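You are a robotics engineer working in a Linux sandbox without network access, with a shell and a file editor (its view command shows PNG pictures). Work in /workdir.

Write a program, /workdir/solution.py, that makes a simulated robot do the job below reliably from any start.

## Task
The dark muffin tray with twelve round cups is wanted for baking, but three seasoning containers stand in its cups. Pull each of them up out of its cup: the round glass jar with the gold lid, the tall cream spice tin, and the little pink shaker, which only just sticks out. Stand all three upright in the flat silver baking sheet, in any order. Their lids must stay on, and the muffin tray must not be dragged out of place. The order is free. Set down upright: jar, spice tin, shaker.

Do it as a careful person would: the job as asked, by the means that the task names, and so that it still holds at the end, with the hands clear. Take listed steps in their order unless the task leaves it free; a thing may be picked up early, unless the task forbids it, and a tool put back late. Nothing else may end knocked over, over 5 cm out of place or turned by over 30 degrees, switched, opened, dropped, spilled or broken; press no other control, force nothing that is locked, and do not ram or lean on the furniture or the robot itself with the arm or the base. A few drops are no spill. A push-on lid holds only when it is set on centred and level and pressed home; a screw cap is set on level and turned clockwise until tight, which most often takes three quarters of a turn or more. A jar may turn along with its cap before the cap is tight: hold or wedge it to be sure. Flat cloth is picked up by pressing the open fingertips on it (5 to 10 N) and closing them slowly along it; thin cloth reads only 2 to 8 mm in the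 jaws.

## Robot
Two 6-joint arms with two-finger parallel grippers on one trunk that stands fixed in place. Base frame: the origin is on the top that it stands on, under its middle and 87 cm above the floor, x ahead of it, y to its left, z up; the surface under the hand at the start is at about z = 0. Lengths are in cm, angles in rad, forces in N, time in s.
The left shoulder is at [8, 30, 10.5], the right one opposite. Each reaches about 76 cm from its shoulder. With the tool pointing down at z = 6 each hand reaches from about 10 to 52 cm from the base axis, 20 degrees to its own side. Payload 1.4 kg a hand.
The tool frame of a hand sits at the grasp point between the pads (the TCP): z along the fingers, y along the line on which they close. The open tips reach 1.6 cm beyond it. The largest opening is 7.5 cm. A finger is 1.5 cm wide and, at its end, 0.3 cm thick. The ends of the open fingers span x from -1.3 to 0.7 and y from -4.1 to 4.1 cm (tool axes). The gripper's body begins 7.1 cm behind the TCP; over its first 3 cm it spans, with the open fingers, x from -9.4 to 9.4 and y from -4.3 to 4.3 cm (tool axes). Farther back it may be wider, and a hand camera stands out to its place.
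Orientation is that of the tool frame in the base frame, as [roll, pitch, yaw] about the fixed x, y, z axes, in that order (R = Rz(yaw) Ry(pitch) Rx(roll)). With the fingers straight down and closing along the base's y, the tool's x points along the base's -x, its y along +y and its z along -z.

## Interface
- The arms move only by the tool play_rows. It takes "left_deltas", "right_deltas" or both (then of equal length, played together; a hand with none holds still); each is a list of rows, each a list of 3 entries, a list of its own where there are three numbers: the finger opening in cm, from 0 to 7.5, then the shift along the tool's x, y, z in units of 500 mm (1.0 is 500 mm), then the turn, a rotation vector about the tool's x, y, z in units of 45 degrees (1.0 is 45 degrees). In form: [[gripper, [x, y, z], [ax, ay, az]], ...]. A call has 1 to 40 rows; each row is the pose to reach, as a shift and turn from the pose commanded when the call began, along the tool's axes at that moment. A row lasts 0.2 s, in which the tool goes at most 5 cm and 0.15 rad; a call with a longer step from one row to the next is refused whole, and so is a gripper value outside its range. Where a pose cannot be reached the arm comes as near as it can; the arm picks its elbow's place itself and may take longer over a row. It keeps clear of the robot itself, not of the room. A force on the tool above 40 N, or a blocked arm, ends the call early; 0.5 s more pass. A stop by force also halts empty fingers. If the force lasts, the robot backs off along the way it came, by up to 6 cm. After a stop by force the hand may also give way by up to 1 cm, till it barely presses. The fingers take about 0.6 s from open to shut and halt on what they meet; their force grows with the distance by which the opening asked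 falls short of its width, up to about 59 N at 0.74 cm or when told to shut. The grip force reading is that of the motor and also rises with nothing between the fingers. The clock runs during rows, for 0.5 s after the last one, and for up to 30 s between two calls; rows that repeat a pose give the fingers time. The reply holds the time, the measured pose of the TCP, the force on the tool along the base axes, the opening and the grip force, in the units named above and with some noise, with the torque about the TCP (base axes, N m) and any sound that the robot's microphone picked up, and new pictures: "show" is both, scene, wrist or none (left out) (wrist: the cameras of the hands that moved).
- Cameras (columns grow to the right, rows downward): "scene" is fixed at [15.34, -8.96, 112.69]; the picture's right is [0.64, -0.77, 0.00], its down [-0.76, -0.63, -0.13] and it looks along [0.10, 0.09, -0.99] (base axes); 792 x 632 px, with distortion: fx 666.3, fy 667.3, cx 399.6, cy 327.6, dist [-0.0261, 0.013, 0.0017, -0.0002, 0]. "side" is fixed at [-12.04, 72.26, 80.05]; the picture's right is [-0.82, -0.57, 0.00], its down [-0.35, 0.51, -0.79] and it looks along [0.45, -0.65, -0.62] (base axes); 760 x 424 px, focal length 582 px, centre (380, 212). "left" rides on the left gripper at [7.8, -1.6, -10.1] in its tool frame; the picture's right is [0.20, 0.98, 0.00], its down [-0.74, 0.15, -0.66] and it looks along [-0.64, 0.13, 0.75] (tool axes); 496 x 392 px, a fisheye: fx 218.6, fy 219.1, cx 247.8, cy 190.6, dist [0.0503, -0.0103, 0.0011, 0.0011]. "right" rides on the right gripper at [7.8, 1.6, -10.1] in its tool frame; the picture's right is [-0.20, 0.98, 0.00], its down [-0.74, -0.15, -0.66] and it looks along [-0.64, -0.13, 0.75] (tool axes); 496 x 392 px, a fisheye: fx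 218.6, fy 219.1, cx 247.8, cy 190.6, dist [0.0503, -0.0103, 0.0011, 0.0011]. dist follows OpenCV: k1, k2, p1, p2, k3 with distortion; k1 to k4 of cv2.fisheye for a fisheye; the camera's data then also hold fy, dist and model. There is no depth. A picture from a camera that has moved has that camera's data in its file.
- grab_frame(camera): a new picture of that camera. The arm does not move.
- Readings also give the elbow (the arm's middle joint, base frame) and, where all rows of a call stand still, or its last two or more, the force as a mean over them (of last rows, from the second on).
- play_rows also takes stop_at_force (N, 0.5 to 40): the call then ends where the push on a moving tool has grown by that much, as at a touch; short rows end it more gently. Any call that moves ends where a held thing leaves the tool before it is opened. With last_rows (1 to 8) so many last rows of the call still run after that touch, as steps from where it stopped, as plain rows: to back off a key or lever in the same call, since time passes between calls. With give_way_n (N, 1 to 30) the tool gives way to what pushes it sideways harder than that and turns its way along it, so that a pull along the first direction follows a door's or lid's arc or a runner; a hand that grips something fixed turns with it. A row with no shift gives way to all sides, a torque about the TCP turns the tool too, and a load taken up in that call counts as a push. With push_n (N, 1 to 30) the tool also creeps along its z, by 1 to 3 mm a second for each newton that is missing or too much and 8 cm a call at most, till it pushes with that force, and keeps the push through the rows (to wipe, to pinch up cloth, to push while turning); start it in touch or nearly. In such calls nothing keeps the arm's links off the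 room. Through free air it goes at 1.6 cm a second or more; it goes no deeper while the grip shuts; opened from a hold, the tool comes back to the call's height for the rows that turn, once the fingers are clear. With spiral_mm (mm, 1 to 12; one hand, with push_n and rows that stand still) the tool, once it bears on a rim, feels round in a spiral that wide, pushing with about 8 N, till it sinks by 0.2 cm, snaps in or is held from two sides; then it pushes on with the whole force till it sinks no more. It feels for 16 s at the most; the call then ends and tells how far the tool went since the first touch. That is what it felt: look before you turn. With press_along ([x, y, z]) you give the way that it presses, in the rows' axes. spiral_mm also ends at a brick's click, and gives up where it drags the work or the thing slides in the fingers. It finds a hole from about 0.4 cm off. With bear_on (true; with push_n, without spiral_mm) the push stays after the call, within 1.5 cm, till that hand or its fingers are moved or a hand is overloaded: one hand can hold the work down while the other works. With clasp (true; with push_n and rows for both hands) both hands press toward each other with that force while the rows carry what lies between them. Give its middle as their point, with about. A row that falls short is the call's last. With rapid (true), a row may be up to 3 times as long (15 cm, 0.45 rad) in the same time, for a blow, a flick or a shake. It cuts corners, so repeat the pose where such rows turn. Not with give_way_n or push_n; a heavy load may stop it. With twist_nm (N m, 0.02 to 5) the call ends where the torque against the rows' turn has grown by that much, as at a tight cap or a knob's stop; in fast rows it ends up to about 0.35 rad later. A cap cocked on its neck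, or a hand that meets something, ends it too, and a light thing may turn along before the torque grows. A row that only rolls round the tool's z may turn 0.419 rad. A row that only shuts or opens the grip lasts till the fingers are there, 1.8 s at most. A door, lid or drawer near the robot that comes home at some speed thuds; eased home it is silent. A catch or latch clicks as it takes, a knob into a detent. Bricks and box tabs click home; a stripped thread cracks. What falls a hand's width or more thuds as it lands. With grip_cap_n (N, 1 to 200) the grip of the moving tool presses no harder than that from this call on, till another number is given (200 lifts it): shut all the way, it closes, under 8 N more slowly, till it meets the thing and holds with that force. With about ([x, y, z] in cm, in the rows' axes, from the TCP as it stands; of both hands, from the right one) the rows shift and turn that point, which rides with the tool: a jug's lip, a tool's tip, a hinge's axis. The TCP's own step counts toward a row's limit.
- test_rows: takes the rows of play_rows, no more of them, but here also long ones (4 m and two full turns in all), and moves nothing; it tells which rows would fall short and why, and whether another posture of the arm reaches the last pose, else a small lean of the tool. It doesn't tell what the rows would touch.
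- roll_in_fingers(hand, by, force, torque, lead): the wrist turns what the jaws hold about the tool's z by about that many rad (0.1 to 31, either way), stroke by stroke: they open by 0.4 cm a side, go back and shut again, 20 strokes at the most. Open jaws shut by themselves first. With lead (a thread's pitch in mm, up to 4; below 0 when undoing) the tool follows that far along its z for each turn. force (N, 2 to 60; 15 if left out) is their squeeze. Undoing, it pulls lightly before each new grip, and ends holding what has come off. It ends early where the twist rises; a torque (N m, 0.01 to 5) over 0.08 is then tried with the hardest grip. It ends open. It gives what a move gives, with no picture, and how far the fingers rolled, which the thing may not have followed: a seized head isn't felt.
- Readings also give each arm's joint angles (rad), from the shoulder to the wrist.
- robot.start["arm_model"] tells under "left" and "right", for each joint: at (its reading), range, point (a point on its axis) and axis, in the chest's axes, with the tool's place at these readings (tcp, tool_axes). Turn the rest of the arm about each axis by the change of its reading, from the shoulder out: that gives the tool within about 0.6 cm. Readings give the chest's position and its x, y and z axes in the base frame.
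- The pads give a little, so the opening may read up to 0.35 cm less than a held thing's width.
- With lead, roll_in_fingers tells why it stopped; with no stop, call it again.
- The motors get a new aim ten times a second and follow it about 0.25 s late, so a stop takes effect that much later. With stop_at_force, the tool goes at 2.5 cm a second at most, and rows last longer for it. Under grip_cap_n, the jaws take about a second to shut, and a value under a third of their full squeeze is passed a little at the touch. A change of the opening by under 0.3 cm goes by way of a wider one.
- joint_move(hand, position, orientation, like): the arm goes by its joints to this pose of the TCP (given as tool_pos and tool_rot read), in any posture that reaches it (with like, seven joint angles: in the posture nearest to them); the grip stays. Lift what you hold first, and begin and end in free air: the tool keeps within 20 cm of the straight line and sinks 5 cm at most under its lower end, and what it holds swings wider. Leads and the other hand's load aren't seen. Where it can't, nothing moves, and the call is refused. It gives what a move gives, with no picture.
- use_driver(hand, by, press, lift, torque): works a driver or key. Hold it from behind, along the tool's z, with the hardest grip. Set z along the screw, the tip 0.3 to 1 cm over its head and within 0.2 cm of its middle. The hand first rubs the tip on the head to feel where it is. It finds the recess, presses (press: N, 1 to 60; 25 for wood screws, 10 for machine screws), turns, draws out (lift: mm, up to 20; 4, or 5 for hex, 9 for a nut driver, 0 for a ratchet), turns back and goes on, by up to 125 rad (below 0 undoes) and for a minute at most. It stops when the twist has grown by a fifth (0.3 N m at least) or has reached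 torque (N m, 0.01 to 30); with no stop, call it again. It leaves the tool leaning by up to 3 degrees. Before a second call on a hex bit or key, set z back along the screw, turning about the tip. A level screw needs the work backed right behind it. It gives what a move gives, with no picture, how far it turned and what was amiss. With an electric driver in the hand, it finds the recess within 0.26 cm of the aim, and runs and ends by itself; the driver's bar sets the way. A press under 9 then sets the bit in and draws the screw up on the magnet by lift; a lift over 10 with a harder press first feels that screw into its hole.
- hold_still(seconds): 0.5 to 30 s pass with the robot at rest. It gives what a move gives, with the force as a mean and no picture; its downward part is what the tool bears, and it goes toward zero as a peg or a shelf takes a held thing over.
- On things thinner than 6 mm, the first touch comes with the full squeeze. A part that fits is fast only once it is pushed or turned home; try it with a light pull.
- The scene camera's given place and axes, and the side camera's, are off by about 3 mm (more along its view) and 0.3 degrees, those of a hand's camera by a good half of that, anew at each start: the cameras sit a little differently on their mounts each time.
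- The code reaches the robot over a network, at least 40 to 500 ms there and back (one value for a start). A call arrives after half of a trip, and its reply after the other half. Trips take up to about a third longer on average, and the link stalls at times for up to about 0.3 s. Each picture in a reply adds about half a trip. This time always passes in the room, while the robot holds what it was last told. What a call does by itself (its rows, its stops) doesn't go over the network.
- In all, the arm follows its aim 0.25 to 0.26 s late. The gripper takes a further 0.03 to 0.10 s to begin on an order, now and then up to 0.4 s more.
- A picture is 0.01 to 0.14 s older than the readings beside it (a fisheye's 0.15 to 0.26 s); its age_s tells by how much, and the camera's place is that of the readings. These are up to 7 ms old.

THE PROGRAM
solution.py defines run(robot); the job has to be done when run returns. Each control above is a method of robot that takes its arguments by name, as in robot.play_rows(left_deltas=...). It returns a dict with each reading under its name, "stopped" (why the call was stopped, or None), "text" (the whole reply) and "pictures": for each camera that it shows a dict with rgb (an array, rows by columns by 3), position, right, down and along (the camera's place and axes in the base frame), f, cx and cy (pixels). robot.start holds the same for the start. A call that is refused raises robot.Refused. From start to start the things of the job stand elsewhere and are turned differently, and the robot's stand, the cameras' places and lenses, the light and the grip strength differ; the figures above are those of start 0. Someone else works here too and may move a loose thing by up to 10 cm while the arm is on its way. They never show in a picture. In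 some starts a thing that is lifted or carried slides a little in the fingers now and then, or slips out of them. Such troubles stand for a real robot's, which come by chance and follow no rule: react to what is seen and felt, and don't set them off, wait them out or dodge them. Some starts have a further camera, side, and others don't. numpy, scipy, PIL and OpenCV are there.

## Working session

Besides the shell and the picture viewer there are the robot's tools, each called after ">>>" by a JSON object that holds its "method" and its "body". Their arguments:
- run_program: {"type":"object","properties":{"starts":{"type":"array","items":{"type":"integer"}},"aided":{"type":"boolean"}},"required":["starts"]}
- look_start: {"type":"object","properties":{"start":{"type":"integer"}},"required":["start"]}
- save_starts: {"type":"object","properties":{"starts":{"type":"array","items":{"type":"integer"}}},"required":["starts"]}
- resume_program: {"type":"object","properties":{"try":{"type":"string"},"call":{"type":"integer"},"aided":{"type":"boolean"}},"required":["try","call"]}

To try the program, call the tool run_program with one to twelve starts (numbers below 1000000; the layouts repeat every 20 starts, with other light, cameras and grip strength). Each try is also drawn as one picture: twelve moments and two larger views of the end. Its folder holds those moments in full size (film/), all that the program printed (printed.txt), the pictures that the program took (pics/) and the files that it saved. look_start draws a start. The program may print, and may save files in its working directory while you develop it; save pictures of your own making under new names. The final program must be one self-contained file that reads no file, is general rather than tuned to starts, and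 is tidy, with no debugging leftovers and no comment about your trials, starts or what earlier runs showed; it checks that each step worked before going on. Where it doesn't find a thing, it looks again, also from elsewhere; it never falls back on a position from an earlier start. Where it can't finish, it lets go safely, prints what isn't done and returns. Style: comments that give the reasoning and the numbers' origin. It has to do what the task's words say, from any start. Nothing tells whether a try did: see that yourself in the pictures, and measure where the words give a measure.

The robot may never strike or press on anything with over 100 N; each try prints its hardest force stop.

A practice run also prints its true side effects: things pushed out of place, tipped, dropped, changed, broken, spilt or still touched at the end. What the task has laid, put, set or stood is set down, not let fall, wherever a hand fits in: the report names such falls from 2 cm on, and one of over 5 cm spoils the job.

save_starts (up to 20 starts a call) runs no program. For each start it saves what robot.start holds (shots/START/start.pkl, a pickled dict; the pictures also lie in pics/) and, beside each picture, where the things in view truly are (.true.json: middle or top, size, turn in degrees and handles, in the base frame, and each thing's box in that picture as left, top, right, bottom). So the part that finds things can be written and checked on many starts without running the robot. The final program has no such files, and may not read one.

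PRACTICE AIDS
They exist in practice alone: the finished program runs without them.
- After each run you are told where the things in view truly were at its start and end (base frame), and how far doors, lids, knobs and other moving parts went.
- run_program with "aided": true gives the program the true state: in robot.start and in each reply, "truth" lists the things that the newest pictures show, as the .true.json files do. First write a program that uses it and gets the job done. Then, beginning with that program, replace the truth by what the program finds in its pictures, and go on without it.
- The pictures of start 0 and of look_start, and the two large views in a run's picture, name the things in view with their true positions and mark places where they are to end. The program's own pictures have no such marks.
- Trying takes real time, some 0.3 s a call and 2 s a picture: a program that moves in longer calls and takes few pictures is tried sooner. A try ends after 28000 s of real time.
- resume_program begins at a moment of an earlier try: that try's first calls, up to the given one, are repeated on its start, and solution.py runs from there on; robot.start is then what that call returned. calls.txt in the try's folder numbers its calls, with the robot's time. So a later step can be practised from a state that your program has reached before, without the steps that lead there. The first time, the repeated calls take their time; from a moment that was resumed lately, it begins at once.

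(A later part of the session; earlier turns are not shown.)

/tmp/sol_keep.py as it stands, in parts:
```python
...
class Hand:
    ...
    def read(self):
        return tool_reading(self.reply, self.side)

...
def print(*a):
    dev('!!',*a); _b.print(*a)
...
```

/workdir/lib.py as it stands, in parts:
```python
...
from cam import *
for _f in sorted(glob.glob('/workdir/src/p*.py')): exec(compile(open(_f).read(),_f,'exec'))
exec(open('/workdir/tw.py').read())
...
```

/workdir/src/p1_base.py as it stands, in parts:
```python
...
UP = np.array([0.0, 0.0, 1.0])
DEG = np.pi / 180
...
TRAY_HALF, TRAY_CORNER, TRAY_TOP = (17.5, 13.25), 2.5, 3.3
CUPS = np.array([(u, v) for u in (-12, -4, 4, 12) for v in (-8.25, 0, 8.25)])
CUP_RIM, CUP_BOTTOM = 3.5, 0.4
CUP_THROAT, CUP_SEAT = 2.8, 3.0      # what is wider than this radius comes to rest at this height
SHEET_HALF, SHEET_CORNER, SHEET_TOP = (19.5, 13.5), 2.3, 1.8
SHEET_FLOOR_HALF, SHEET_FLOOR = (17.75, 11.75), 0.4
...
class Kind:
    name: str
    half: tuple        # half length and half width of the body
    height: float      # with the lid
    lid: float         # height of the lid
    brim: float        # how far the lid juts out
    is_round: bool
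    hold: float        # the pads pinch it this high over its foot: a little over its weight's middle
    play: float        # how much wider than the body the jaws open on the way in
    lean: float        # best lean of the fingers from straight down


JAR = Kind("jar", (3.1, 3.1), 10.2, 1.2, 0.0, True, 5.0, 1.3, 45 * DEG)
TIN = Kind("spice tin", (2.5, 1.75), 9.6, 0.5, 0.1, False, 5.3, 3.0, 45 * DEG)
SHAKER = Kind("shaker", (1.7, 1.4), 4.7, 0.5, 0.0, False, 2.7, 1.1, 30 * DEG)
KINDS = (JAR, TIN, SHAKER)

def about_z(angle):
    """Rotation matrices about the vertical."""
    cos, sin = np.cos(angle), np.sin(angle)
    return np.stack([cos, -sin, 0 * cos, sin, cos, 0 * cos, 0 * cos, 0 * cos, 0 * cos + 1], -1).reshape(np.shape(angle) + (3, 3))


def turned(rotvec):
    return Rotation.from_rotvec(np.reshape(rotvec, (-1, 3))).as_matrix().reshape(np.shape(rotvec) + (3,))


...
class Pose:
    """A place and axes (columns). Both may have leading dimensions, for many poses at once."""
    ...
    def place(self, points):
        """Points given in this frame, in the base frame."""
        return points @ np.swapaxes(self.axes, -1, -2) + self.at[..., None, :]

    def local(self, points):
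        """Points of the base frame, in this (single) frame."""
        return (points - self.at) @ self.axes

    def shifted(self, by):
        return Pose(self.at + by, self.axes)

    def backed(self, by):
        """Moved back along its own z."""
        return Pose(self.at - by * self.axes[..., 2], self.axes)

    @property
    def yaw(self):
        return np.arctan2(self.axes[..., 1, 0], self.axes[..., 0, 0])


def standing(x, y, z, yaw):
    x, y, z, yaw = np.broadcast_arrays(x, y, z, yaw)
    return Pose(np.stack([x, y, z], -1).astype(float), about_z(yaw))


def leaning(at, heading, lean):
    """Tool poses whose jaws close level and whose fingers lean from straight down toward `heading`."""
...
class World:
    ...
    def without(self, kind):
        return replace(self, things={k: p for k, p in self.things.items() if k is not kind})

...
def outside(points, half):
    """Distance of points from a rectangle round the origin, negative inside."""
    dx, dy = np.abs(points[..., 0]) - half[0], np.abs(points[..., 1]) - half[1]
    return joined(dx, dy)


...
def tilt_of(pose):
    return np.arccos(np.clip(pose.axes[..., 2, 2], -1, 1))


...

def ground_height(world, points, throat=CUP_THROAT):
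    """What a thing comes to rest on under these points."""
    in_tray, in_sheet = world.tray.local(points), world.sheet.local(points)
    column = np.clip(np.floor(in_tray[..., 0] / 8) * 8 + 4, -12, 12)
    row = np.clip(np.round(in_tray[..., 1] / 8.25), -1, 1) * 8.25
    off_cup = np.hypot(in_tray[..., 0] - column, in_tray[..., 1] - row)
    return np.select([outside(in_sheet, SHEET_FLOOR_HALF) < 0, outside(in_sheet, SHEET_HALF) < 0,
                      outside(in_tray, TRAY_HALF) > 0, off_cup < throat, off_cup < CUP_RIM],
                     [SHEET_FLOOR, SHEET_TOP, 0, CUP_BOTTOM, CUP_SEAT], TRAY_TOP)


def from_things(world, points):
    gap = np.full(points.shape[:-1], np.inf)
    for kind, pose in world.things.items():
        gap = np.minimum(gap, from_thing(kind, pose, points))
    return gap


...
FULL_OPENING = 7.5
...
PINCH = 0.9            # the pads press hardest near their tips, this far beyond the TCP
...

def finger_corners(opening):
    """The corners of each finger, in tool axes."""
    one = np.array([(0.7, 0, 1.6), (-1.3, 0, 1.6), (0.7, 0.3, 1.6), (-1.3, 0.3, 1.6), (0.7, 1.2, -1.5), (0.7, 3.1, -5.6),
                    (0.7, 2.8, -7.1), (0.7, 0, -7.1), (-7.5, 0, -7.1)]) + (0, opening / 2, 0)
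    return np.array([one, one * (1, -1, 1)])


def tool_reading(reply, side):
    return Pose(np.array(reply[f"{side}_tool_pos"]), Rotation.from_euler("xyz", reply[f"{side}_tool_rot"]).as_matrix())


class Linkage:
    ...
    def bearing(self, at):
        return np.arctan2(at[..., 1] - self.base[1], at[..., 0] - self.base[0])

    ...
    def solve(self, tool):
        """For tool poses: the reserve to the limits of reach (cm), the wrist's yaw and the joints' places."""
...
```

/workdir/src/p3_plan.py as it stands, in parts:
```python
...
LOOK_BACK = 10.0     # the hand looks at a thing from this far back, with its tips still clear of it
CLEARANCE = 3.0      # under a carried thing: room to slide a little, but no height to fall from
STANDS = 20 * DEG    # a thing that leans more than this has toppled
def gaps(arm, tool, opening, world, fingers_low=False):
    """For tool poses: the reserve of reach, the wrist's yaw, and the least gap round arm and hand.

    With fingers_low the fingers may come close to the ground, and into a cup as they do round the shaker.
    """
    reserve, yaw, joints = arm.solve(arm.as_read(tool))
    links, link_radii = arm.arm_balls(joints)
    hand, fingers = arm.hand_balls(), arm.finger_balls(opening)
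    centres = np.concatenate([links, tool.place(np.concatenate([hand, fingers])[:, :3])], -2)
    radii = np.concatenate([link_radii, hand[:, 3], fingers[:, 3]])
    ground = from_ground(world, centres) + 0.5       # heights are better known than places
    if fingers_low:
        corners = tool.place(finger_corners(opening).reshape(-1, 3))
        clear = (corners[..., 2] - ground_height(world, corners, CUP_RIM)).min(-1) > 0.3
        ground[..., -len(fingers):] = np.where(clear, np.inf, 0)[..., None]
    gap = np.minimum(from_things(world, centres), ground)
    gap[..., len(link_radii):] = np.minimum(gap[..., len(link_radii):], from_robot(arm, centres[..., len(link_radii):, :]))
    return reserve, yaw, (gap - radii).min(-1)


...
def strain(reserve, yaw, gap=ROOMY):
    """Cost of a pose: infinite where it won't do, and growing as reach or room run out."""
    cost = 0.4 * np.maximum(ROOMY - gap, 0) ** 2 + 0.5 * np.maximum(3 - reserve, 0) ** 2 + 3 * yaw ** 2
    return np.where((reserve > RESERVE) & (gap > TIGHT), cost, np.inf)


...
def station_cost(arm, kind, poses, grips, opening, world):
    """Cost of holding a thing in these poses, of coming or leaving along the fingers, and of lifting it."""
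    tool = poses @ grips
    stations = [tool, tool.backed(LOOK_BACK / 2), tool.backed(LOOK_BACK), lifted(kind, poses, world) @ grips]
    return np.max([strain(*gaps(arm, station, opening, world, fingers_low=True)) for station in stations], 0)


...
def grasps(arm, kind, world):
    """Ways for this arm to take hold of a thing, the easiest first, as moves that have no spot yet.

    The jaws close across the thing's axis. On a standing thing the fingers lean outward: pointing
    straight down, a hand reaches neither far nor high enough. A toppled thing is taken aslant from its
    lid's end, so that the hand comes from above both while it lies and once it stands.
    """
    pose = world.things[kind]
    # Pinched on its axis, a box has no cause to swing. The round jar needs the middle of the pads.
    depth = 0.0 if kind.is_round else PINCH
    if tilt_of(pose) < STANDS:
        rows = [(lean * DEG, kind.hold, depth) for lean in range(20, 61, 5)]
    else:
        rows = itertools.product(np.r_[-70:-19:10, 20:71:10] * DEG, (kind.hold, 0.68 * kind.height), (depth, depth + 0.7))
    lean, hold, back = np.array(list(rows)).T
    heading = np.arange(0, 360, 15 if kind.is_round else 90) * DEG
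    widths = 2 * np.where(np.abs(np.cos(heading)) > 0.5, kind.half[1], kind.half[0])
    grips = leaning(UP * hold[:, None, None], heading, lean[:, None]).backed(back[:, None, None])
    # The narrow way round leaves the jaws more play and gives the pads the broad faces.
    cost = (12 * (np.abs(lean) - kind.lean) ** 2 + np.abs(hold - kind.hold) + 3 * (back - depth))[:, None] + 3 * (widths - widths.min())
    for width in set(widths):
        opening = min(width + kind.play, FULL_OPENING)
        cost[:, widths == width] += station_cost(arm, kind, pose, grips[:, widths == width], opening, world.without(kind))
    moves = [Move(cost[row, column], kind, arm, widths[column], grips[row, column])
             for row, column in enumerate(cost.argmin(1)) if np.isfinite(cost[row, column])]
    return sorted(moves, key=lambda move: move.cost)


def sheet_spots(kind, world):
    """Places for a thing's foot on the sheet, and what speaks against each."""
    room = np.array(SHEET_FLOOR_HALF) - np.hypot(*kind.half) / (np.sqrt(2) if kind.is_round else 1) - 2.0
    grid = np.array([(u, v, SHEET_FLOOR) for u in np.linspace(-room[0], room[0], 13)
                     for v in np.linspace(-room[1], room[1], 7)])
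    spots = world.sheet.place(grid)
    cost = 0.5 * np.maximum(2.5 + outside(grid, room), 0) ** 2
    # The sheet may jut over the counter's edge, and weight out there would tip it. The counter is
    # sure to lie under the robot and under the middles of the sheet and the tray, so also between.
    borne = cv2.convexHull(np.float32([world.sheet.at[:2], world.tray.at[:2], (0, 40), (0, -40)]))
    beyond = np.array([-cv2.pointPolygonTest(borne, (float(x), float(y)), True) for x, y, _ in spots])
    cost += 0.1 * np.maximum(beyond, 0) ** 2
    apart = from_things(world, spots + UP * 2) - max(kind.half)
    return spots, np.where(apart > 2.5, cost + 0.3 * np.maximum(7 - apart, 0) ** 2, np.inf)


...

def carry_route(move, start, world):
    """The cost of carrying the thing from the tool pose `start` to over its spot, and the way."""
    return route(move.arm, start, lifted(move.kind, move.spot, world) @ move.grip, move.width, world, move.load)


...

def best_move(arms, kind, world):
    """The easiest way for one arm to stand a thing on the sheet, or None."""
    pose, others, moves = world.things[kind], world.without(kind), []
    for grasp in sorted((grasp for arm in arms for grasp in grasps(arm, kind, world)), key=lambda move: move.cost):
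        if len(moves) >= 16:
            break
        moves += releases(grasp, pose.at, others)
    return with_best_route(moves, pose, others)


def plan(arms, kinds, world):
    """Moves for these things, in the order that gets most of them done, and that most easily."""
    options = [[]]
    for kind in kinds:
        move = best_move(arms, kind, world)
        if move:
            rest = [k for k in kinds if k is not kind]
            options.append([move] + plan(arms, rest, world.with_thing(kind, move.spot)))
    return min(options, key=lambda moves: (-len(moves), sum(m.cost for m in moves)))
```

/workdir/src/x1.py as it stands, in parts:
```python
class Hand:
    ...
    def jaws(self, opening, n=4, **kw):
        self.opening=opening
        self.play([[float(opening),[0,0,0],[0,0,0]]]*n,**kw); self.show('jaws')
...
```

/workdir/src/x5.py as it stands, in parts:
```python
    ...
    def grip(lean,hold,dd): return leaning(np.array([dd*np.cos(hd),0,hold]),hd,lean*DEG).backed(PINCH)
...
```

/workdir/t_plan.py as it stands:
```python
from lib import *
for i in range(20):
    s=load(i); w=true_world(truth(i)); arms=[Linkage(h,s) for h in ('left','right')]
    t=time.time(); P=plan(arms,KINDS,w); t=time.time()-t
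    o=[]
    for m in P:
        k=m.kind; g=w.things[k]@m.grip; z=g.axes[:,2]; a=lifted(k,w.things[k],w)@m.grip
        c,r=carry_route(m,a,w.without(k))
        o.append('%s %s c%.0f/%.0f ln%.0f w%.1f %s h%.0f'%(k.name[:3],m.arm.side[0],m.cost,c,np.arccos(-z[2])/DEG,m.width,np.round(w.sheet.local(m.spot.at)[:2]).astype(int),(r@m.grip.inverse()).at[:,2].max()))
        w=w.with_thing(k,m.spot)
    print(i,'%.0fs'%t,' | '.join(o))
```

>>> {"method": "run_program", "body": {"starts": [0,4,5,15,3], "aided": true}}

```text
start 0: the program ran to its end; ended at 287 s after 150 calls; force stops 0; side effects: none; picture: runs/014_start0/film.png
truly, at the start (base frame, cm): clove jar middle [21.8, -13.1, 7.9], turned 180.0 degrees; baking sheet top [39.0, 28.7, 0.4], turned 30.0 degrees; flowered spice tin middle [38.3, -21.1, 7.5], turned -180.0 degrees; salt shaker middle [30.0, -5.1, 2.5], turned 180.0 degrees; spice tin lid middle [38.3, -21.1, 12.4], turned -180.0 degrees; baking tray middle [39.0, 28.7, 0.9], turned 30.0 degrees; muffin tin middle [30.0, -17.1, 1.6], turned -90.0 degrees; clove jar lid middle [22.0, -13.1, 12.4], turned 180.0 degrees; salt shaker lid middle [30.0, -5.1, 4.9], turned 180.0 degrees
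truly, at the end (base frame, cm): clove jar middle [21.9, -13.1, 7.9], turned 180.0 degrees; baking sheet top [39.0, 28.7, 0.4], turned 30.0 degrees; flowered spice tin middle [38.4, -21.3, 7.6], turned 180.0 degrees; salt shaker middle [30.0, -5.3, 2.5], turned -178.0 degrees; baking tray middle [39.0, 28.7, 0.9], turned 30.0 degrees
Not done: the jar does not stand on the baking sheet.
Not done: the spice tin does not stand on the baking sheet.
Not done: the shaker does not stand on the baking sheet.

start 4: the program ran to its end; ended at 321 s after 139 calls; force stops 0; side effects: none; picture: runs/014_start4/film.png
truly, at the start (base frame, cm): clove jar middle [25.7, -11.0, 7.9], turned 180.0 degrees; baking sheet top [35.9, 23.4, 0.4], turned -5.0 degrees; flowered spice tin middle [42.2, -19.0, 7.5], turned -180.0 degrees; salt shaker middle [33.9, -3.0, 2.5], turned 180.0 degrees; spice tin lid middle [42.2, -19.0, 12.4], turned -180.0 degrees; baking tray middle [35.9, 23.4, 0.9], turned -5.0 degrees; muffin tin middle [33.9, -15.0, 1.6], turned -90.0 degrees; clove jar lid middle [25.9, -11.0, 12.4], turned 180.0 degrees; salt shaker lid middle [33.9, -3.0, 4.9], turned 180.0 degrees
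truly, at the end (base frame, cm): clove jar middle [25.7, -11.0, 7.9], turned 180.0 degrees; baking sheet top [35.9, 23.4, 0.4], turned -5.0 degrees; flowered spice tin middle [42.3, -19.1, 7.6], turned 180.0 degrees; salt shaker middle [33.9, -3.0, 2.5], turned 177.0 degrees
Not done: the jar does not stand on the baking sheet.
Not done: the spice tin does not stand on the baking sheet.
Not done: the shaker does not stand on the baking sheet.

start 5: the program ran to its end; ended at 267 s after 139 calls; force stops 0; side effects: none; picture: runs/014_start5/film.png
truly, at the start (base frame, cm): clove jar middle [21.8, -24.4, 7.9], turned 180.0 degrees; baking sheet top [43.4, 13.7, 0.4], turned -13.0 degrees; flowered spice tin middle [38.3, -32.4, 7.5], turned -180.0 degrees; salt shaker middle [30.0, -16.4, 2.5], turned 180.0 degrees; spice tin lid middle [38.3, -32.4, 12.4], turned -180.0 degrees; salt shaker lid middle [30.0, -16.4, 4.9], turned 180.0 degrees; muffin tin middle [30.0, -28.4, 1.6], turned -90.0 degrees; clove jar lid middle [22.0, -24.4, 12.4], turned 180.0 degrees; baking tray middle [43.4, 13.7, 0.9], turned -13.0 degrees
truly, at the end (base frame, cm): clove jar middle [21.8, -24.4, 7.9], turned 180.0 degrees; baking sheet top [43.4, 13.7, 0.4], turned -13.0 degrees; flowered spice tin middle [38.3, -32.4, 7.6], turned -180.0 degrees; salt shaker middle [30.0, -16.4, 2.5], turned 179.0 degrees; clove jar lid middle [22.0, -24.3, 12.4], turned 180.0 degrees; spice tin lid middle [38.3, -32.4, 12.5], turned -180.0 degrees; muffin tin middle [30.0, -28.4, 1.6], turned -90.0 degrees
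Not done: the jar does not stand on the baking sheet.
Not done: the spice tin does not stand on the baking sheet.
Not done: the shaker does not stand on the baking sheet.

start 15: the program ran to its end; ended at 255 s after 139 calls; force stops 0; side effects: none; picture: runs/014_start15/film.png
truly, at the start (base frame, cm): clove jar middle [21.8, -24.9, 7.9], turned 180.0 degrees; baking sheet top [32.8, 20.8, 0.4], turned -117.0 degrees; flowered spice tin middle [38.3, -32.9, 7.5], turned -180.0 degrees; salt shaker middle [30.0, -16.9, 2.5], turned 180.0 degrees; spice tin lid middle [38.3, -32.9, 12.4], turned -180.0 degrees; salt shaker lid middle [30.0, -16.9, 4.9], turned 180.0 degrees; muffin tin middle [30.0, -28.9, 1.6], turned -90.0 degrees; baking tray middle [32.8, 20.8, 0.9], turned -117.0 degrees; clove jar lid middle [22.0, -24.9, 12.4], turned 180.0 degrees
truly, at the end (base frame, cm): clove jar middle [21.8, -24.9, 7.9], turned 180.0 degrees; baking sheet top [32.8, 20.8, 0.4], turned -117.0 degrees; flowered spice tin middle [38.3, -33.0, 7.6], turned 180.0 degrees; salt shaker middle [30.0, -17.0, 2.5], turned 180.0 degrees; clove jar lid middle [22.0, -24.9, 12.4], turned 180.0 degrees; spice tin lid middle [38.3, -33.0, 12.5], turned 180.0 degrees; muffin tin middle [30.0, -29.0, 1.6], turned -90.0 degrees
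Not done: the jar does not stand on the baking sheet.
Not done: the spice tin does not stand on the baking sheet.
Not done: the shaker does not stand on the baking sheet.

start 3: the program ran to its end; ended at 261 s after 139 calls; force stops 0; side effects: none; picture: runs/014_start3/film.png
truly, at the start (base frame, cm): clove jar middle [16.8, -2.0, 7.9], turned 180.0 degrees; baking sheet top [33.9, 36.0, 0.4], turned 96.0 degrees; flowered spice tin middle [33.3, -10.0, 7.5], turned -180.0 degrees; salt shaker middle [25.0, 6.0, 2.5], turned 180.0 degrees; baking tray middle [33.9, 36.0, 0.9], turned 96.0 degrees; spice tin lid middle [33.3, -10.0, 12.4], turned -180.0 degrees; salt shaker lid middle [25.0, 6.0, 4.9], turned 180.0 degrees; muffin tin middle [25.0, -6.0, 1.6], turned -90.0 degrees; clove jar lid middle [17.0, -2.0, 12.4], turned 180.0 degrees
truly, at the end (base frame, cm): clove jar middle [17.0, -1.8, 7.9], turned 179.0 degrees; baking sheet top [33.9, 36.0, 0.4], turned 96.0 degrees; flowered spice tin middle [33.4, -9.9, 7.6], turned 180.0 degrees; salt shaker middle [25.2, 6.2, 2.5], turned 180.0 degrees; baking tray middle [33.9, 36.0, 0.9], turned 96.0 degrees
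Not done: the jar does not stand on the baking sheet.
Not done: the spice tin does not stand on the baking sheet.
Not done: the shaker does not stand on the baking sheet.
```

```bash
cd /workdir; cat > t_x5.py <<'E'
import re,glob,sys,collections
R=collections.defaultdict(list)
for d in sorted(glob.glob('runs/%s*'%sys.argv[1])):
    for l in open(d+'/detail.txt'):
        m=re.search(r'XX (\(.*?\)) got \[(.*?)\] F \[(.*?)\] moved (\S+) w (\S+) slid (\S+) (\[.*?\]) (\[.*\]) tray (.*)',l)
        if m: R[m[1]].append('%s:z%s y%s F%.0f s%s %s'%(d[14:],m[2].split()[2],m[2].split()[1],max(abs(float(v)) for v in m[3].split(',')),m[6],m[8].replace("'",'') if m[8]!='[]' else ''))
        elif 'press' in l or '!!' in l and 'Not done' not in l: print(d,l.strip()[:250])
for k,v in R.items(): print(k,' | '.join(v))
E
python3 t_x5.py 014; grep -h "XX (" runs/014_start3/detail.txt | cut -c1-170 | head -7
```

```text
runs/014_start0 54 X      XX press [(0.7, ''), (2.0, ''), (1.3, ''), (1.5, ''), (6.2, ''), (11.9, 'snap')] [0.  0.  2.4]
(15, 1.2, 0.3, 60.0) 0:z1.2 y-0.1 F6 s0.0  | 0:z1.3 y0. F3 s0.1  | 0:z1.2 y-0.1 F5 s0.1  | 15:z1.2 y-0. F2 s0.1  | 15:z1.2 y-0. F2 s0.0  | 15:z1.2 y0. F3 s0.2  | 3:z1.5 y0.2 F16 s0.1  | 3:z1.5 y0.2 F11 s0.1  | 3:z1.4 y0.3 F13 s0.1  | 4:z1.3 y0. F5 s0.1  | 4:z1.2 y0. F6 s0.0  | 4:z1.3 y0. F6 s0.4  | 5:z1.1 y0.1 F4 s0.0  | 5:z1.2 y0.2 F2 s0.0  | 5:z1.1 y0.1 F1 s0.1 
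(15, 1.7, 0.3, 60.0) 0:z1.7 y-0. F2 s0.0  | 0:z1.8 y-0. F2 s0.1  | 0:z1.6 y-0. F2 s0.0  | 15:z1.7 y0. F2 s0.3  | 15:z1.7 y0.1 F1 s0.1  | 15:z1.6 y0.1 F1 s0.1  | 3:z1.7 y0.2 F8 s0.1  | 3:z1.9 y0.2 F8 s0.0  | 3:z1.9 y0.2 F9 s0.1  | 4:z1.5 y-0.1 F2 s0.2  | 4:z1.7 y0. F2 s0.1  | 4:z1.7 y0.1 F5 s0.0  | 5:z1.6 y0.2 F2 s0.0  | 5:z1.7 y0.2 F1 s-0.0  | 5:z1.8 y0.1 F2 s0.1 
(20, 2.5, 0, 20.0) 0:z2.6 y-0.1 F3 s0.0  | 0:z2.5 y-0.1 F1 s0.0  | 0:z2.5 y-0.1 F2 s0.0  | 15:z2.5 y0. F2 s0.1  | 15:z2.4 y0.1 F1 s0.1  | 15:z2.5 y0.1 F2 s-0.0  | 3:z2.6 y0.3 F2 s0.1  | 3:z2.5 y0.3 F2 s0.0  | 3:z2.6 y0.3 F2 s0.0  | 4:z2.6 y-0. F1 s0.0  | 4:z2.6 y0. F1 s0.1  | 4:z2.6 y0. F2 s0.1  | 5:z2.6 y0.2 F3 s0.3  | 5:z2.5 y0.2 F2 s0.1  | 5:z2.6 y0.2 F1 s0.0 
(20, 1.3, 0.4, 60.0) 0:z1.4 y-0.1 F5 s0.1  | 0:z1.4 y-0.1 F6 s0.1  | 0:z1.4 y-0.1 F6 s0.1  | 15:z1.2 y0.1 F2 s0.0  | 15:z1.2 y0.1 F3 s0.0  | 15:z1.3 y-0. F2 s0.0  | 3:z1.4 y0.2 F8 s0.2  | 3:z1.4 y0.3 F8 s0.1  | 3:z1.4 y0.2 F9 s0.1  | 4:z1.4 y0. F5 s0.1  | 4:z1.4 y0. F6 s0.1  | 4:z1.4 y0.1 F6 s0.1  | 5:z1.3 y0.1 F3 s-0.0  | 5:z1.2 y0.1 F1 s0.1  | 5:z1.3 y0.2 F3 s0.0 
(20, 2.5, 0, 60.0) 0:z2.5 y-0.1 F1 s0.1 [(grip, pop)] | 0:z2.5 y-0.1 F3 s0.0  | 0:z2.5 y-0.1 F1 s0.0  | 15:z2.5 y0. F1 s-0.0  | 15:z2.5 y0. F1 s0.1  | 15:z2.5 y0. F1 s0.1  | 3:z2.4 y0.2 F2 s0.0  | 3:z2.6 y0.2 F3 s0.1  | 3:z2.6 y0.2 F2 s0.1  | 4:z2.2 y-0.1 F2 s-0.0  | 4:z2.5 y-0. F1 s0.2  | 4:z2.4 y-0. F1 s0.0  | 5:z2.4 y0.2 F1 s-0.0  | 5:z2.5 y0.2 F1 s0.0  | 5:z2.5 y0.2 F1 s0.0 
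(20, 2.5, 0, 12.0) 0:z2.5 y-0. F1 s0.1  | 0:z2.4 y-0.1 F3 s0.0  | 0:z2.4 y-0.1 F1 s0.1  | 15:z2.4 y0. F1 s0.0  | 15:z2.4 y-0. F2 s0.0  | 15:z2.3 y-0.1 F2 s0.1  | 3:z2.5 y0.3 F1 s0.1  | 3:z2.4 y0.2 F2 s0.1  | 3:z2.4 y0.2 F1 s0.0  | 4:z2.5 y-0. F3 s0.1  | 4:z2.4 y-0.1 F2 s0.0  | 4:z2.5 y-0. F1 s0.1  | 5:z2.4 y0.2 F2 s0.0  | 5:z2.4 y0.2 F1 s-0.0  | 5:z2.3 y0.2 F1 s0.0 
 17 X      XX (15, 1.2, 0.3, 60.0) got [-0.2  0.2  1.5] F [-3.4, -0.8, 15.7] moved 0.1 w 2.72 slid 0.1 [0.  0.  2.4] [] tray [0. 0.]
 24 X      XX (15, 1.7, 0.3, 60.0) got [0.  0.2 1.7] F [-2.5, -2.9, 8.5] moved 0.2 w 2.72 slid 0.1 [0.  0.  2.4] [] tray [0. 0.]
 31 X      XX (20, 2.5, 0, 20.0) got [0.1 0.3 2.6] F [-0.7, 0.0, 1.5] moved 0.1 w 2.75 slid 0.1 [0.  0.  2.4] [] tray [0. 0.]
 38 X      XX (20, 1.3, 0.4, 60.0) got [-0.1  0.2  1.4] F [-5.7, 0.5, 8.0] moved 0.0 w 2.72 slid 0.2 [0.  0.  2.4] [] tray [0.  0.1]
 45 X      XX (20, 2.5, 0, 60.0) got [0.1 0.2 2.4] F [-2.3, 1.0, -0.7] moved 0.1 w 2.71 slid 0.0 [0.  0.  2.4] [] tray [0.  0.1]
 52 X      XX (20, 2.5, 0, 12.0) got [0.  0.3 2.5] F [-1.3, 1.0, 1.2] moved 0.1 w 2.77 slid 0.1 [0.  0.  2.4] [] tray [0.  0.1]
 59 X      XX (15, 1.2, 0.3, 60.0) got [-0.1  0.2  1.5] F [-3.1, -2.4, 10.6] moved 0.1 w 2.72 slid 0.1 [0.  0.  2.4] [] tray [0.1 0.1]
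```

```bash
cd /workdir
python3 - <<'E'
import re
def sub(fn,a,b):
    s=open(fn).read(); assert s.count(a)==1,(fn,a,s.count(a)); open(fn,'w').write(s.replace(a,b))
f='src/p1_base.py'
sub(f,'''    hold: float        # the pads pinch it this high over its foot: a little over its weight's middle
''','''    hold: float        # the pads pinch it this high over its foot
    short: float       # and this far short of its axis
''')
sub(f,'''JAR = Kind("jar", (3.1, 3.1), 10.2, 1.2, 0.0, True, 5.0, 1.3, 45 * DEG)
TIN = Kind("spice tin", (2.5, 1.75), 9.6, 0.5, 0.1, False, 5.3, 3.0, 45 * DEG)
SHAKER = Kind("shaker", (1.7, 1.4), 4.7, 0.5, 0.0, False, 2.7, 1.1, 30 * DEG)
''','''# The pads reach 2.5 to 3 cm up from where they pinch, and they pop a push-on lid if they bear on it.
# So the tin is held low, with nearly 3 cm to slide before they meet its brim, and with their middle on its
# axis so that it slides without swinging. The shaker is held deep in its cup, by steep fingers that fit in
# beside it. The jar is held at the height of its weight, with its lid just clear of the gripper's body.
JAR = Kind("jar", (3.1, 3.1), 10.2, 1.2, 0.0, True, 5.0, 0.0, 1.3, 45 * DEG)
TIN = Kind("spice tin", (2.5, 1.75), 9.6, 0.5, 0.1, False, 3.2, 0.75, 3.0, 30 * DEG)
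SHAKER = Kind("shaker", (1.7, 1.4), 4.7, 0.5, 0.0, False, 1.6, 0.0, 1.1, 15 * DEG)
''')
f='src/p3_plan.py'
sub(f,'CLEARANCE = 3.0 ','CLEARANCE = 2.3 ')
sub(f,'''    # Pinched on its axis, a box has no cause to swing. The round jar needs the middle of the pads.
    depth = 0.0 if kind.is_round else PINCH
    if tilt_of(pose) < STANDS:
        rows = [(lean * DEG, kind.hold, depth) for lean in range(20, 61, 5)]
    else:
        rows = itertools.product(np.r_[-70:-19:10, 20:71:10] * DEG, (kind.hold, 0.68 * kind.height), (depth, depth + 0.7))
''','''    depth = 0.0 if kind.is_round else PINCH       # the round jar needs the middle of the pads
    if tilt_of(pose) < STANDS:
        rows = itertools.product(np.arange(10, 61, 5) * DEG, (kind.hold,), (depth,))
    else:
        rows = itertools.product(np.r_[-70:-19:10, 20:71:10] * DEG, kind.hold + np.array([0, 1, 2]), (depth, depth + 0.7))
''')
sub(f,'''    grips = leaning(UP * hold[:, None, None], heading, lean[:, None]).backed(back[:, None, None])
    # The narrow way round leaves the jaws more play and gives the pads the broad faces.
    cost = (12 * (np.abs(lean) - kind.lean) ** 2 + np.abs(hold - kind.hold) + 3 * (back - depth))[:, None] + 3 * (widths - widths.min())
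''','''    pinches = UP * hold[:, None, None] - kind.short * np.sign(lean)[:, None, None] * about_z(heading)[..., 0]
    grips = leaning(pinches, heading, lean[:, None]).backed(back[:, None, None])
    cost = 25 * (np.abs(lean) - kind.lean) ** 2 + 2 * (hold - kind.hold) + 3 * (back - depth)
    # The narrow way round leaves the jaws more play and gives the pads the broad faces.
    cost = cost[:, None] + 8 * (widths - widths.min())
''')
s=open(f).read()
a=s.index('def sheet_spots'); b=s.index('def carry_route')
s=s[:a]+'''def beyond_counter(world, places):
    """How far places lie outside the ground that is sure to be counter: under the robot, under the
    middles of the sheet and the tray, and so also between them."""
    sure = cv2.convexHull(np.float32([world.sheet.at[:2], world.tray.at[:2], (0, 40), (0, -40)]))
    return np.array([max(-cv2.pointPolygonTest(sure, (float(x), float(y)), True), 0) for x, y, _ in places])


def sheet_spots(kind, world):
    """Places for a thing's foot on the sheet, at least 2 cm from its wall, and what speaks against each."""
    room = np.array(SHEET_FLOOR_HALF) - np.hypot(*kind.half) / (np.sqrt(2) if kind.is_round else 1) - 2.0
    grid = np.array([(u, v, SHEET_FLOOR) for u in np.linspace(-room[0], room[0], 13)
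                     for v in np.linspace(-room[1], room[1], 7)])
    spots = world.sheet.place(grid)
    # The sheet may jut over the counter's edge, and weight out there would tip it.
    return spots, 0.5 * np.maximum(2.5 + outside(grid, room), 0) ** 2 + 0.1 * beyond_counter(world, spots) ** 2


def interim_spots(kind, world):
    """Places to leave a thing for a new grip: on the tray between four cups, and on the counter.

    A cup centres the round jar too; the tin would come down on a narrow ledge there and tip.
    """
    on_tray = [(u, v, TRAY_TOP) for u in (-8, 0, 8) for v in (-8.25 / 2, 8.25 / 2)]
    on_tray += [(u, v, CUP_SEAT) for u, v in CUPS if kind.is_round]
    counter = np.array(list(itertools.product(range(12, 61, 4), range(-48, 49, 4), [0.0])))
    margin = np.minimum(outside(world.tray.local(counter), TRAY_HALF), outside(world.sheet.local(counter), SHEET_HALF))
    free = (margin > max(kind.half) + 2) & (beyond_counter(world, counter) == 0)
    return np.concatenate([world.tray.place(np.array(on_tray)), counter[free]])


def spots_for(kind, world, near, interim):
    """Free places to stand a thing on, and their costs. With `interim` being near counts most, on the sheet or not."""
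    spots, cost = sheet_spots(kind, world)
    if interim:
        more = interim_spots(kind, world)
        spots, cost = np.concatenate([spots, more]), np.append(cost, np.full(len(more), 6.0))
    apart = from_things(world, spots + UP * 2) - max(kind.half)
    cost += 0.3 * np.maximum(7 - apart, 0) ** 2 + (0.6 if interim else 0.1) * np.linalg.norm(spots - near, axis=1)
    return spots[apart > 2.5], cost[apart > 2.5]


def releases(move, spots, spot_cost, world, askew=0.0, count=4):
    """The move with each of the few best of these spots. The thing may lean by `askew` along the jaws."""
    pointing = np.arctan2(move.grip.axes[1, 2], move.grip.axes[0, 2])
    yaws = move.arm.bearing(spots)[:, None] - pointing + np.arange(0, 360, 15) * DEG
    poses = standing(*spots.T[..., None], yaws) @ Pose(np.zeros(3), turned(move.grip.axes[:, 1] * askew))
    cost = spot_cost[:, None] + 0 * yaws
    # Reach alone is quick to tell, so only the best by that get the full check.
    quick = cost + strain(*move.arm.solve(poses @ move.grip)[:2])
    picks = np.unravel_index(np.argsort(quick, axis=None)[:250], quick.shape)
    poses = poses[picks]
    cost = cost[picks] + station_cost(move.arm, move.kind, poses, move.grip, move.parting, world)
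    found = []
    while len(found) < count and np.isfinite(cost).any():
        found.append(replace(move, cost=move.cost + cost.min(), spot=poses[cost.argmin()]))
        cost[np.linalg.norm(poses.at - found[-1].spot.at, axis=1) < 5] = np.inf
    return found


'''+s[b:]
open(f,'w').write(s)
sub(f,'''    @property
    def load(self):''','''    @property
    def parting(self):
        """The jaws open wider to let go, as the relieved arm springs aside by up to half a centimetre."""
        return min(self.opening + 1, FULL_OPENING)

    @property
    def load(self):''')
sub(f,'''def best_move(arms, kind, world):
    """The easiest way for one arm to stand a thing on the sheet, or None."""
    pose, others, moves = world.things[kind], world.without(kind), []
''','''def best_move(arms, kind, world, interim=False):
    """The easiest way for one arm to stand a thing on the sheet, or with `interim` near it, or None."""
    pose, others, moves = world.things[kind], world.without(kind), []
    spots = spots_for(kind, others, world.sheet.at if interim else pose.at, interim)
''')
sub(f,"moves += releases(grasp, pose.at, others)","moves += releases(grasp, *spots, others)")
E
python3 t_plan.py
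```

```text
0 5s sha l c7/5 ln10 w2.8 [-11  -5] h6 | jar l c5/5 ln44 w6.2 [0 0] h6 | spi r c16/11 ln45 w3.5 [-11   4] h8
1 4s sha l c7/5 ln10 w2.8 [ 2 -5] h6 | jar l c5/4 ln39 w6.2 [-11  -4] h6 | spi l c19/7 ln50 w3.5 [2 4] h6
2 3s spi l c4/3 ln30 w3.5 [-11  -4] h6 | jar r c6/4 ln42 w6.2 [0 2] h6 | sha r c9/3 ln15 w2.8 [-11   5] h6
3 4s sha l c7/4 ln10 w2.8 [-11   5] h6 | jar l c6/5 ln44 w6.2 [0 0] h6 | spi l c13/4 ln30 w3.5 [-11  -4] h6
4 4s sha l c7/4 ln10 w2.8 [ 0 -5] h6 | jar r c4/3 ln37 w6.2 [-11  -2] h6 | spi r c15/5 ln45 w3.5 [4 2] h6
5 3s sha r c5/3 ln15 w2.8 [-11  -5] h6 | spi r c8/7 ln25 w3.5 [ 0 -4] h6 | jar l c13/12 ln44 w6.2 [-6  4] h8
6 4s jar r c3/3 ln43 w6.2 [-8 -4] h6 | spi r c11/4 ln45 w3.5 [ 4 -7] h6 | sha l c10/8 ln15 w2.8 [0 5] h6
7 4s sha l c9/7 ln15 w2.8 [ 0 -5] h6 | jar l c7/5 ln34 w6.2 [-11   0] h6 | spi r c15/4 ln40 w3.5 [11 -4] h6
8 4s jar l c4/4 ln43 w6.2 [4 4] h6 | sha l c9/8 ln20 w2.8 [11 -5] h6 | spi r c17/8 ln40 w3.5 [13  7] h6
9 3s sha r c6/3 ln25 w2.8 [0 5] h6 | spi l c8/5 ln40 w3.5 [-11   4] h6 | jar r c11/6 ln37 w6.2 [ 0 -4] h6
10 4s spi l c5/4 ln30 w3.5 [11  4] h6 | jar l c11/9 ln27 w6.2 [-2  0] h6 | sha l c7/4 ln15 w2.8 [14 -8] h6
11 3s sha r c4/3 ln15 w2.8 [-7 -5] h6 | jar l c5/4 ln44 w6.2 [2 2] h6 | spi r c12/12 ln30 w3.5 [-11   4] h8
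12 3s jar r c3/3 ln42 w6.2 [-6 -4] h6 | sha l c6/3 ln15 w2.8 [2 3] h6 | spi r c9/3 ln30 w3.5 [ 4 -7] h6
13 3s sha r c3/2 ln10 w2.8 [11  5] h6 | spi r c6/4 ln20 w3.5 [0 2] h6 | jar l c9/5 ln50 w6.2 [ 8 -4] h6
14 4s sha l c8/5 ln10 w2.8 [ 2 -5] h6 | jar l c6/5 ln34 w6.2 [-11  -4] h6 | spi r c14/4 ln40 w3.5 [13 -7] h6
15 3s sha r c4/3 ln15 w2.8 [11  5] h6 | jar l c6/4 ln39 w6.2 [11 -4] h6 | spi r c10/5 ln35 w3.5 [0 4] h6
16 4s jar r c4/3 ln37 w6.2 [11 -4] h6 | sha l c5/4 ln15 w2.8 [0 0] h6 | spi r c9/3 ln30 w3.5 [13  7] h6
17 3s sha l c5/2 ln30 w2.8 [11 -5] h6 | jar r c4/4 ln47 w6.2 [ 0 -2] h6 | spi l c16/9 ln30 w3.5 [13  4] h8
18 5s sha l c8/6 ln15 w2.8 [-11  -5] h6 | jar l c4/4 ln44 w6.2 [0 0] h6 | spi r c16/11 ln45 w3.5 [-11   4] h8
19 4s spi r c6/5 ln20 w3.5 [6 4] h6 | jar l c10/6 ln39 w6.2 [-4 -2] h6 | sha l c8/6 ln25 w2.8 [11 -5] h6
```

```bash
cd /workdir && cat > ed.py <<'E'
def sub(fn,a,b):
    s=open(fn).read(); assert s.count(a)==1,(fn,a,s.count(a)); open(fn,'w').write(s.replace(a,b))
def between(fn,a,b,new):
    s=open(fn).read(); i=s.index(a); j=s.index(b,i) if b else len(s); open(fn,'w').write(s[:i]+new+s[j:])
P1,P2,P3,P4=['/workdir/src/'+n for n in ('p1_base.py','p2_vision.py','p3_plan.py','p4_act.py')]
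E
python3 - <<'E'
from ed import *
sub(P1,'''CUP_RIM, CUP_BOTTOM = 3.5, 0.4
CUP_THROAT, CUP_SEAT = 2.8, 3.0      # what is wider than this radius comes to rest at this height
''','''CUP_RIM, CUP_SEAT = 3.5, 3.0       # the jar and the tin are too wide to sink below the seat
CUP_WALL = (2.5, 3.05, CUP_RIM), (0.4, CUP_SEAT, TRAY_TOP)      # radii and their heights
''')
sub(P1,'def ground_height(world, points, throat=CUP_THROAT):','def ground_height(world, points):')
between(P1,'    return np.select([outside(in_sheet','\n\ndef from_things','''    return np.select([outside(in_sheet, SHEET_FLOOR_HALF) < 0, outside(in_sheet, SHEET_HALF) < 0, outside(in_tray, TRAY_HALF) > 0],
                     [SHEET_FLOOR, SHEET_TOP, 0], np.interp(off_cup, *CUP_WALL))
''')
sub(P1,'1.6, 0.0, 1.1, 15 * DEG)','1.7, -0.1, 0.9, 15 * DEG)')
between(P1,'def finger_corners','\n\ndef tool_reading','''def finger_corners(opening):
    """The corners of each finger and points along its outer edge, in tool axes."""
    one = np.array([(0.7, 0, 1.6), (-1.3, 0, 1.6), (-1.3, 0.3, 1.6), *np.linspace((0.7, 0.3, 1.6), (0.7, 1.2, -1.5), 7),
                    (0.7, 3.1, -5.6), (0.7, 2.8, -7.1), (0.7, 0, -7.1), (-7.5, 0, -7.1)]) + (0, opening / 2, 0)
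    return np.array([one, one * (1, -1, 1)])
''')
sub(P3,'ground_height(world, corners, CUP_RIM)','ground_height(world, corners)')
sub(P3,'''    if tilt_of(pose) < STANDS:
        rows = itertools.product(np.arange(10, 61, 5) * DEG, (kind.hold,), (depth,))
    else:
        rows = itertools.product(np.r_[-70:-19:10, 20:71:10] * DEG, kind.hold + np.array([0, 1, 2]), (depth, depth + 0.7))
''','''    holds = kind.hold + np.array([0, 0.6, 1.2])
    if tilt_of(pose) < STANDS:
        rows = itertools.product(np.arange(10, 61, 5) * DEG, holds, (depth,))
    else:
        rows = itertools.product(np.r_[-70:-19:10, 20:71:10] * DEG, holds, (depth, depth + 0.7))
''')
sub(P3,'+ 2 * (hold - kind.hold)','+ 12 * (hold - kind.hold)')
sub(P3,'''            rest = [k for k in kinds if k is not kind]
''','''            rest = [k for k in kinds if k is not kind]
            # Fingers in the shaker's cup may nudge the tray, on which the tin stands none too firmly.
            move.cost += 4 * (kind is SHAKER and TIN in rest)
''')
E
sed -i "s/np.arccos(-z\[2\])\/DEG,m.width,/np.arccos(-z[2])\/DEG,m.grip.backed(0 if k.is_round else -PINCH).at[2],m.width,/; s/ln%.0f w%.1f/ln%.0f z%.1f w%.1f/" t_plan.py; python3 t_plan.py
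```

```text
0 7s sha l c11/4 ln10 z1.7 w2.8 [-11  -5] h6 | jar l c5/5 ln44 z5.0 w6.2 [0 0] h6 | spi r c16/11 ln45 z3.2 w3.5 [-11   4] h8
1 6s spi l c12/5 ln50 z3.2 w3.5 [ 2 -2] h6 | jar l c10/9 ln39 z5.0 w6.2 [-11  -4] h8 | sha l c11/2 ln10 z1.7 w2.8 [11 -8] h6
2 4s spi l c4/3 ln30 z3.2 w3.5 [-11  -4] h6 | jar r c6/4 ln42 z5.0 w6.2 [0 2] h6 | sha r c8/3 ln15 z1.7 w2.8 [-11   5] h6
3 5s sha l c11/4 ln10 z1.7 w2.8 [-11   5] h6 | jar l c6/5 ln44 z5.0 w6.2 [0 0] h6 | spi l c13/4 ln30 z3.2 w3.5 [-11  -4] h6
4 5s jar r c4/3 ln37 z5.0 w6.2 [-8 -4] h6 | spi r c7/4 ln40 z3.2 w3.5 [ 4 -4] h6 | sha l c17/15 ln20 z1.7 w2.8 [-2  5] h14
5 5s spi r c6/5 ln20 z3.2 w3.5 [-6 -4] h6 | jar l c11/8 ln44 z5.0 w6.2 [4 2] h6 | sha r c9/3 ln25 z1.7 w2.8 [ 2 -8] h6
6 6s jar r c3/3 ln43 z5.0 w6.2 [-8 -4] h6 | spi r c11/4 ln45 z3.2 w3.5 [ 4 -7] h6 | sha l c10/7 ln15 z1.7 w2.8 [0 5] h6
7 6s sha l c13/7 ln15 z1.7 w2.8 [ 0 -5] h6 | jar l c7/5 ln34 z5.0 w6.2 [-11   0] h6 | spi r c15/4 ln40 z3.2 w3.5 [11 -4] h6
8 6s jar l c4/4 ln43 z5.0 w6.2 [4 4] h6 | spi r c17/8 ln40 z3.2 w3.5 [13  7] h6 | sha l c9/5 ln25 z1.7 w2.8 [-5 -3] h6
9 5s spi l c9/5 ln40 z3.2 w3.5 [-11   4] h6 | sha r c7/3 ln25 z1.7 w2.8 [2 5] h6 | jar r c12/8 ln42 z5.0 w6.2 [-2 -4] h6
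10 5s spi l c5/4 ln30 z3.2 w3.5 [11  4] h6 | jar l c11/9 ln27 z5.0 w6.2 [-2  0] h6 | sha l c7/3 ln20 z1.7 w2.8 [14 -8] h6
11 5s sha r c8/3 ln15 z1.7 w2.8 [-7 -5] h6 | jar l c5/4 ln44 z5.0 w6.2 [2 2] h6 | spi r c12/12 ln30 z3.2 w3.5 [-11   4] h8
12 5s sha l c12/5 ln15 z1.7 w2.8 [ 0 -5] h6 | jar r c4/3 ln42 z5.0 w6.2 [-11   0] h6 | spi r c11/5 ln40 z3.2 w3.5 [4 2] h6
13 3s spi r c5/4 ln20 z3.2 w3.5 [2 4] h6 | jar l c9/7 ln50 z5.0 w6.2 [11 -4] h6 | sha r c5/2 ln15 z1.7 w2.8 [14  8] h6
14 6s jar l c10/10 ln44 z5.0 w6.2 [ 2 -4] h8 | spi r c15/4 ln40 z3.2 w3.5 [13 -7] h6 | sha l c4/4 ln15 z1.7 w2.8 [-11  -5] h6
15 4s sha r c8/3 ln15 z1.7 w2.8 [11  5] h6 | jar l c6/4 ln39 z5.0 w6.2 [11 -4] h6 | spi r c10/5 ln35 z3.2 w3.5 [0 4] h6
16 5s jar r c4/3 ln37 z5.0 w6.2 [11 -4] h6 | sha l c9/4 ln15 z1.7 w2.8 [0 0] h6 | spi r c9/3 ln30 z3.2 w3.5 [13  7] h6
17 5s spi l c12/10 ln25 z3.2 w3.5 [11 -4] h8 | jar r c7/5 ln46 z5.0 w6.2 [-2  0] h6 | sha r c6/4 ln25 z1.7 w2.8 [11  5] h6
18 7s sha l c12/6 ln15 z1.7 w2.8 [-11  -5] h6 | jar l c4/4 ln44 z5.0 w6.2 [0 0] h6 | spi r c16/11 ln45 z3.2 w3.5 [-11   4] h8
19 5s spi r c6/5 ln20 z3.2 w3.5 [6 4] h6 | jar l c10/6 ln39 z5.0 w6.2 [-4 -2] h6 | sha l c8/5 ln25 z1.7 w2.8 [11 -5] h6
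```

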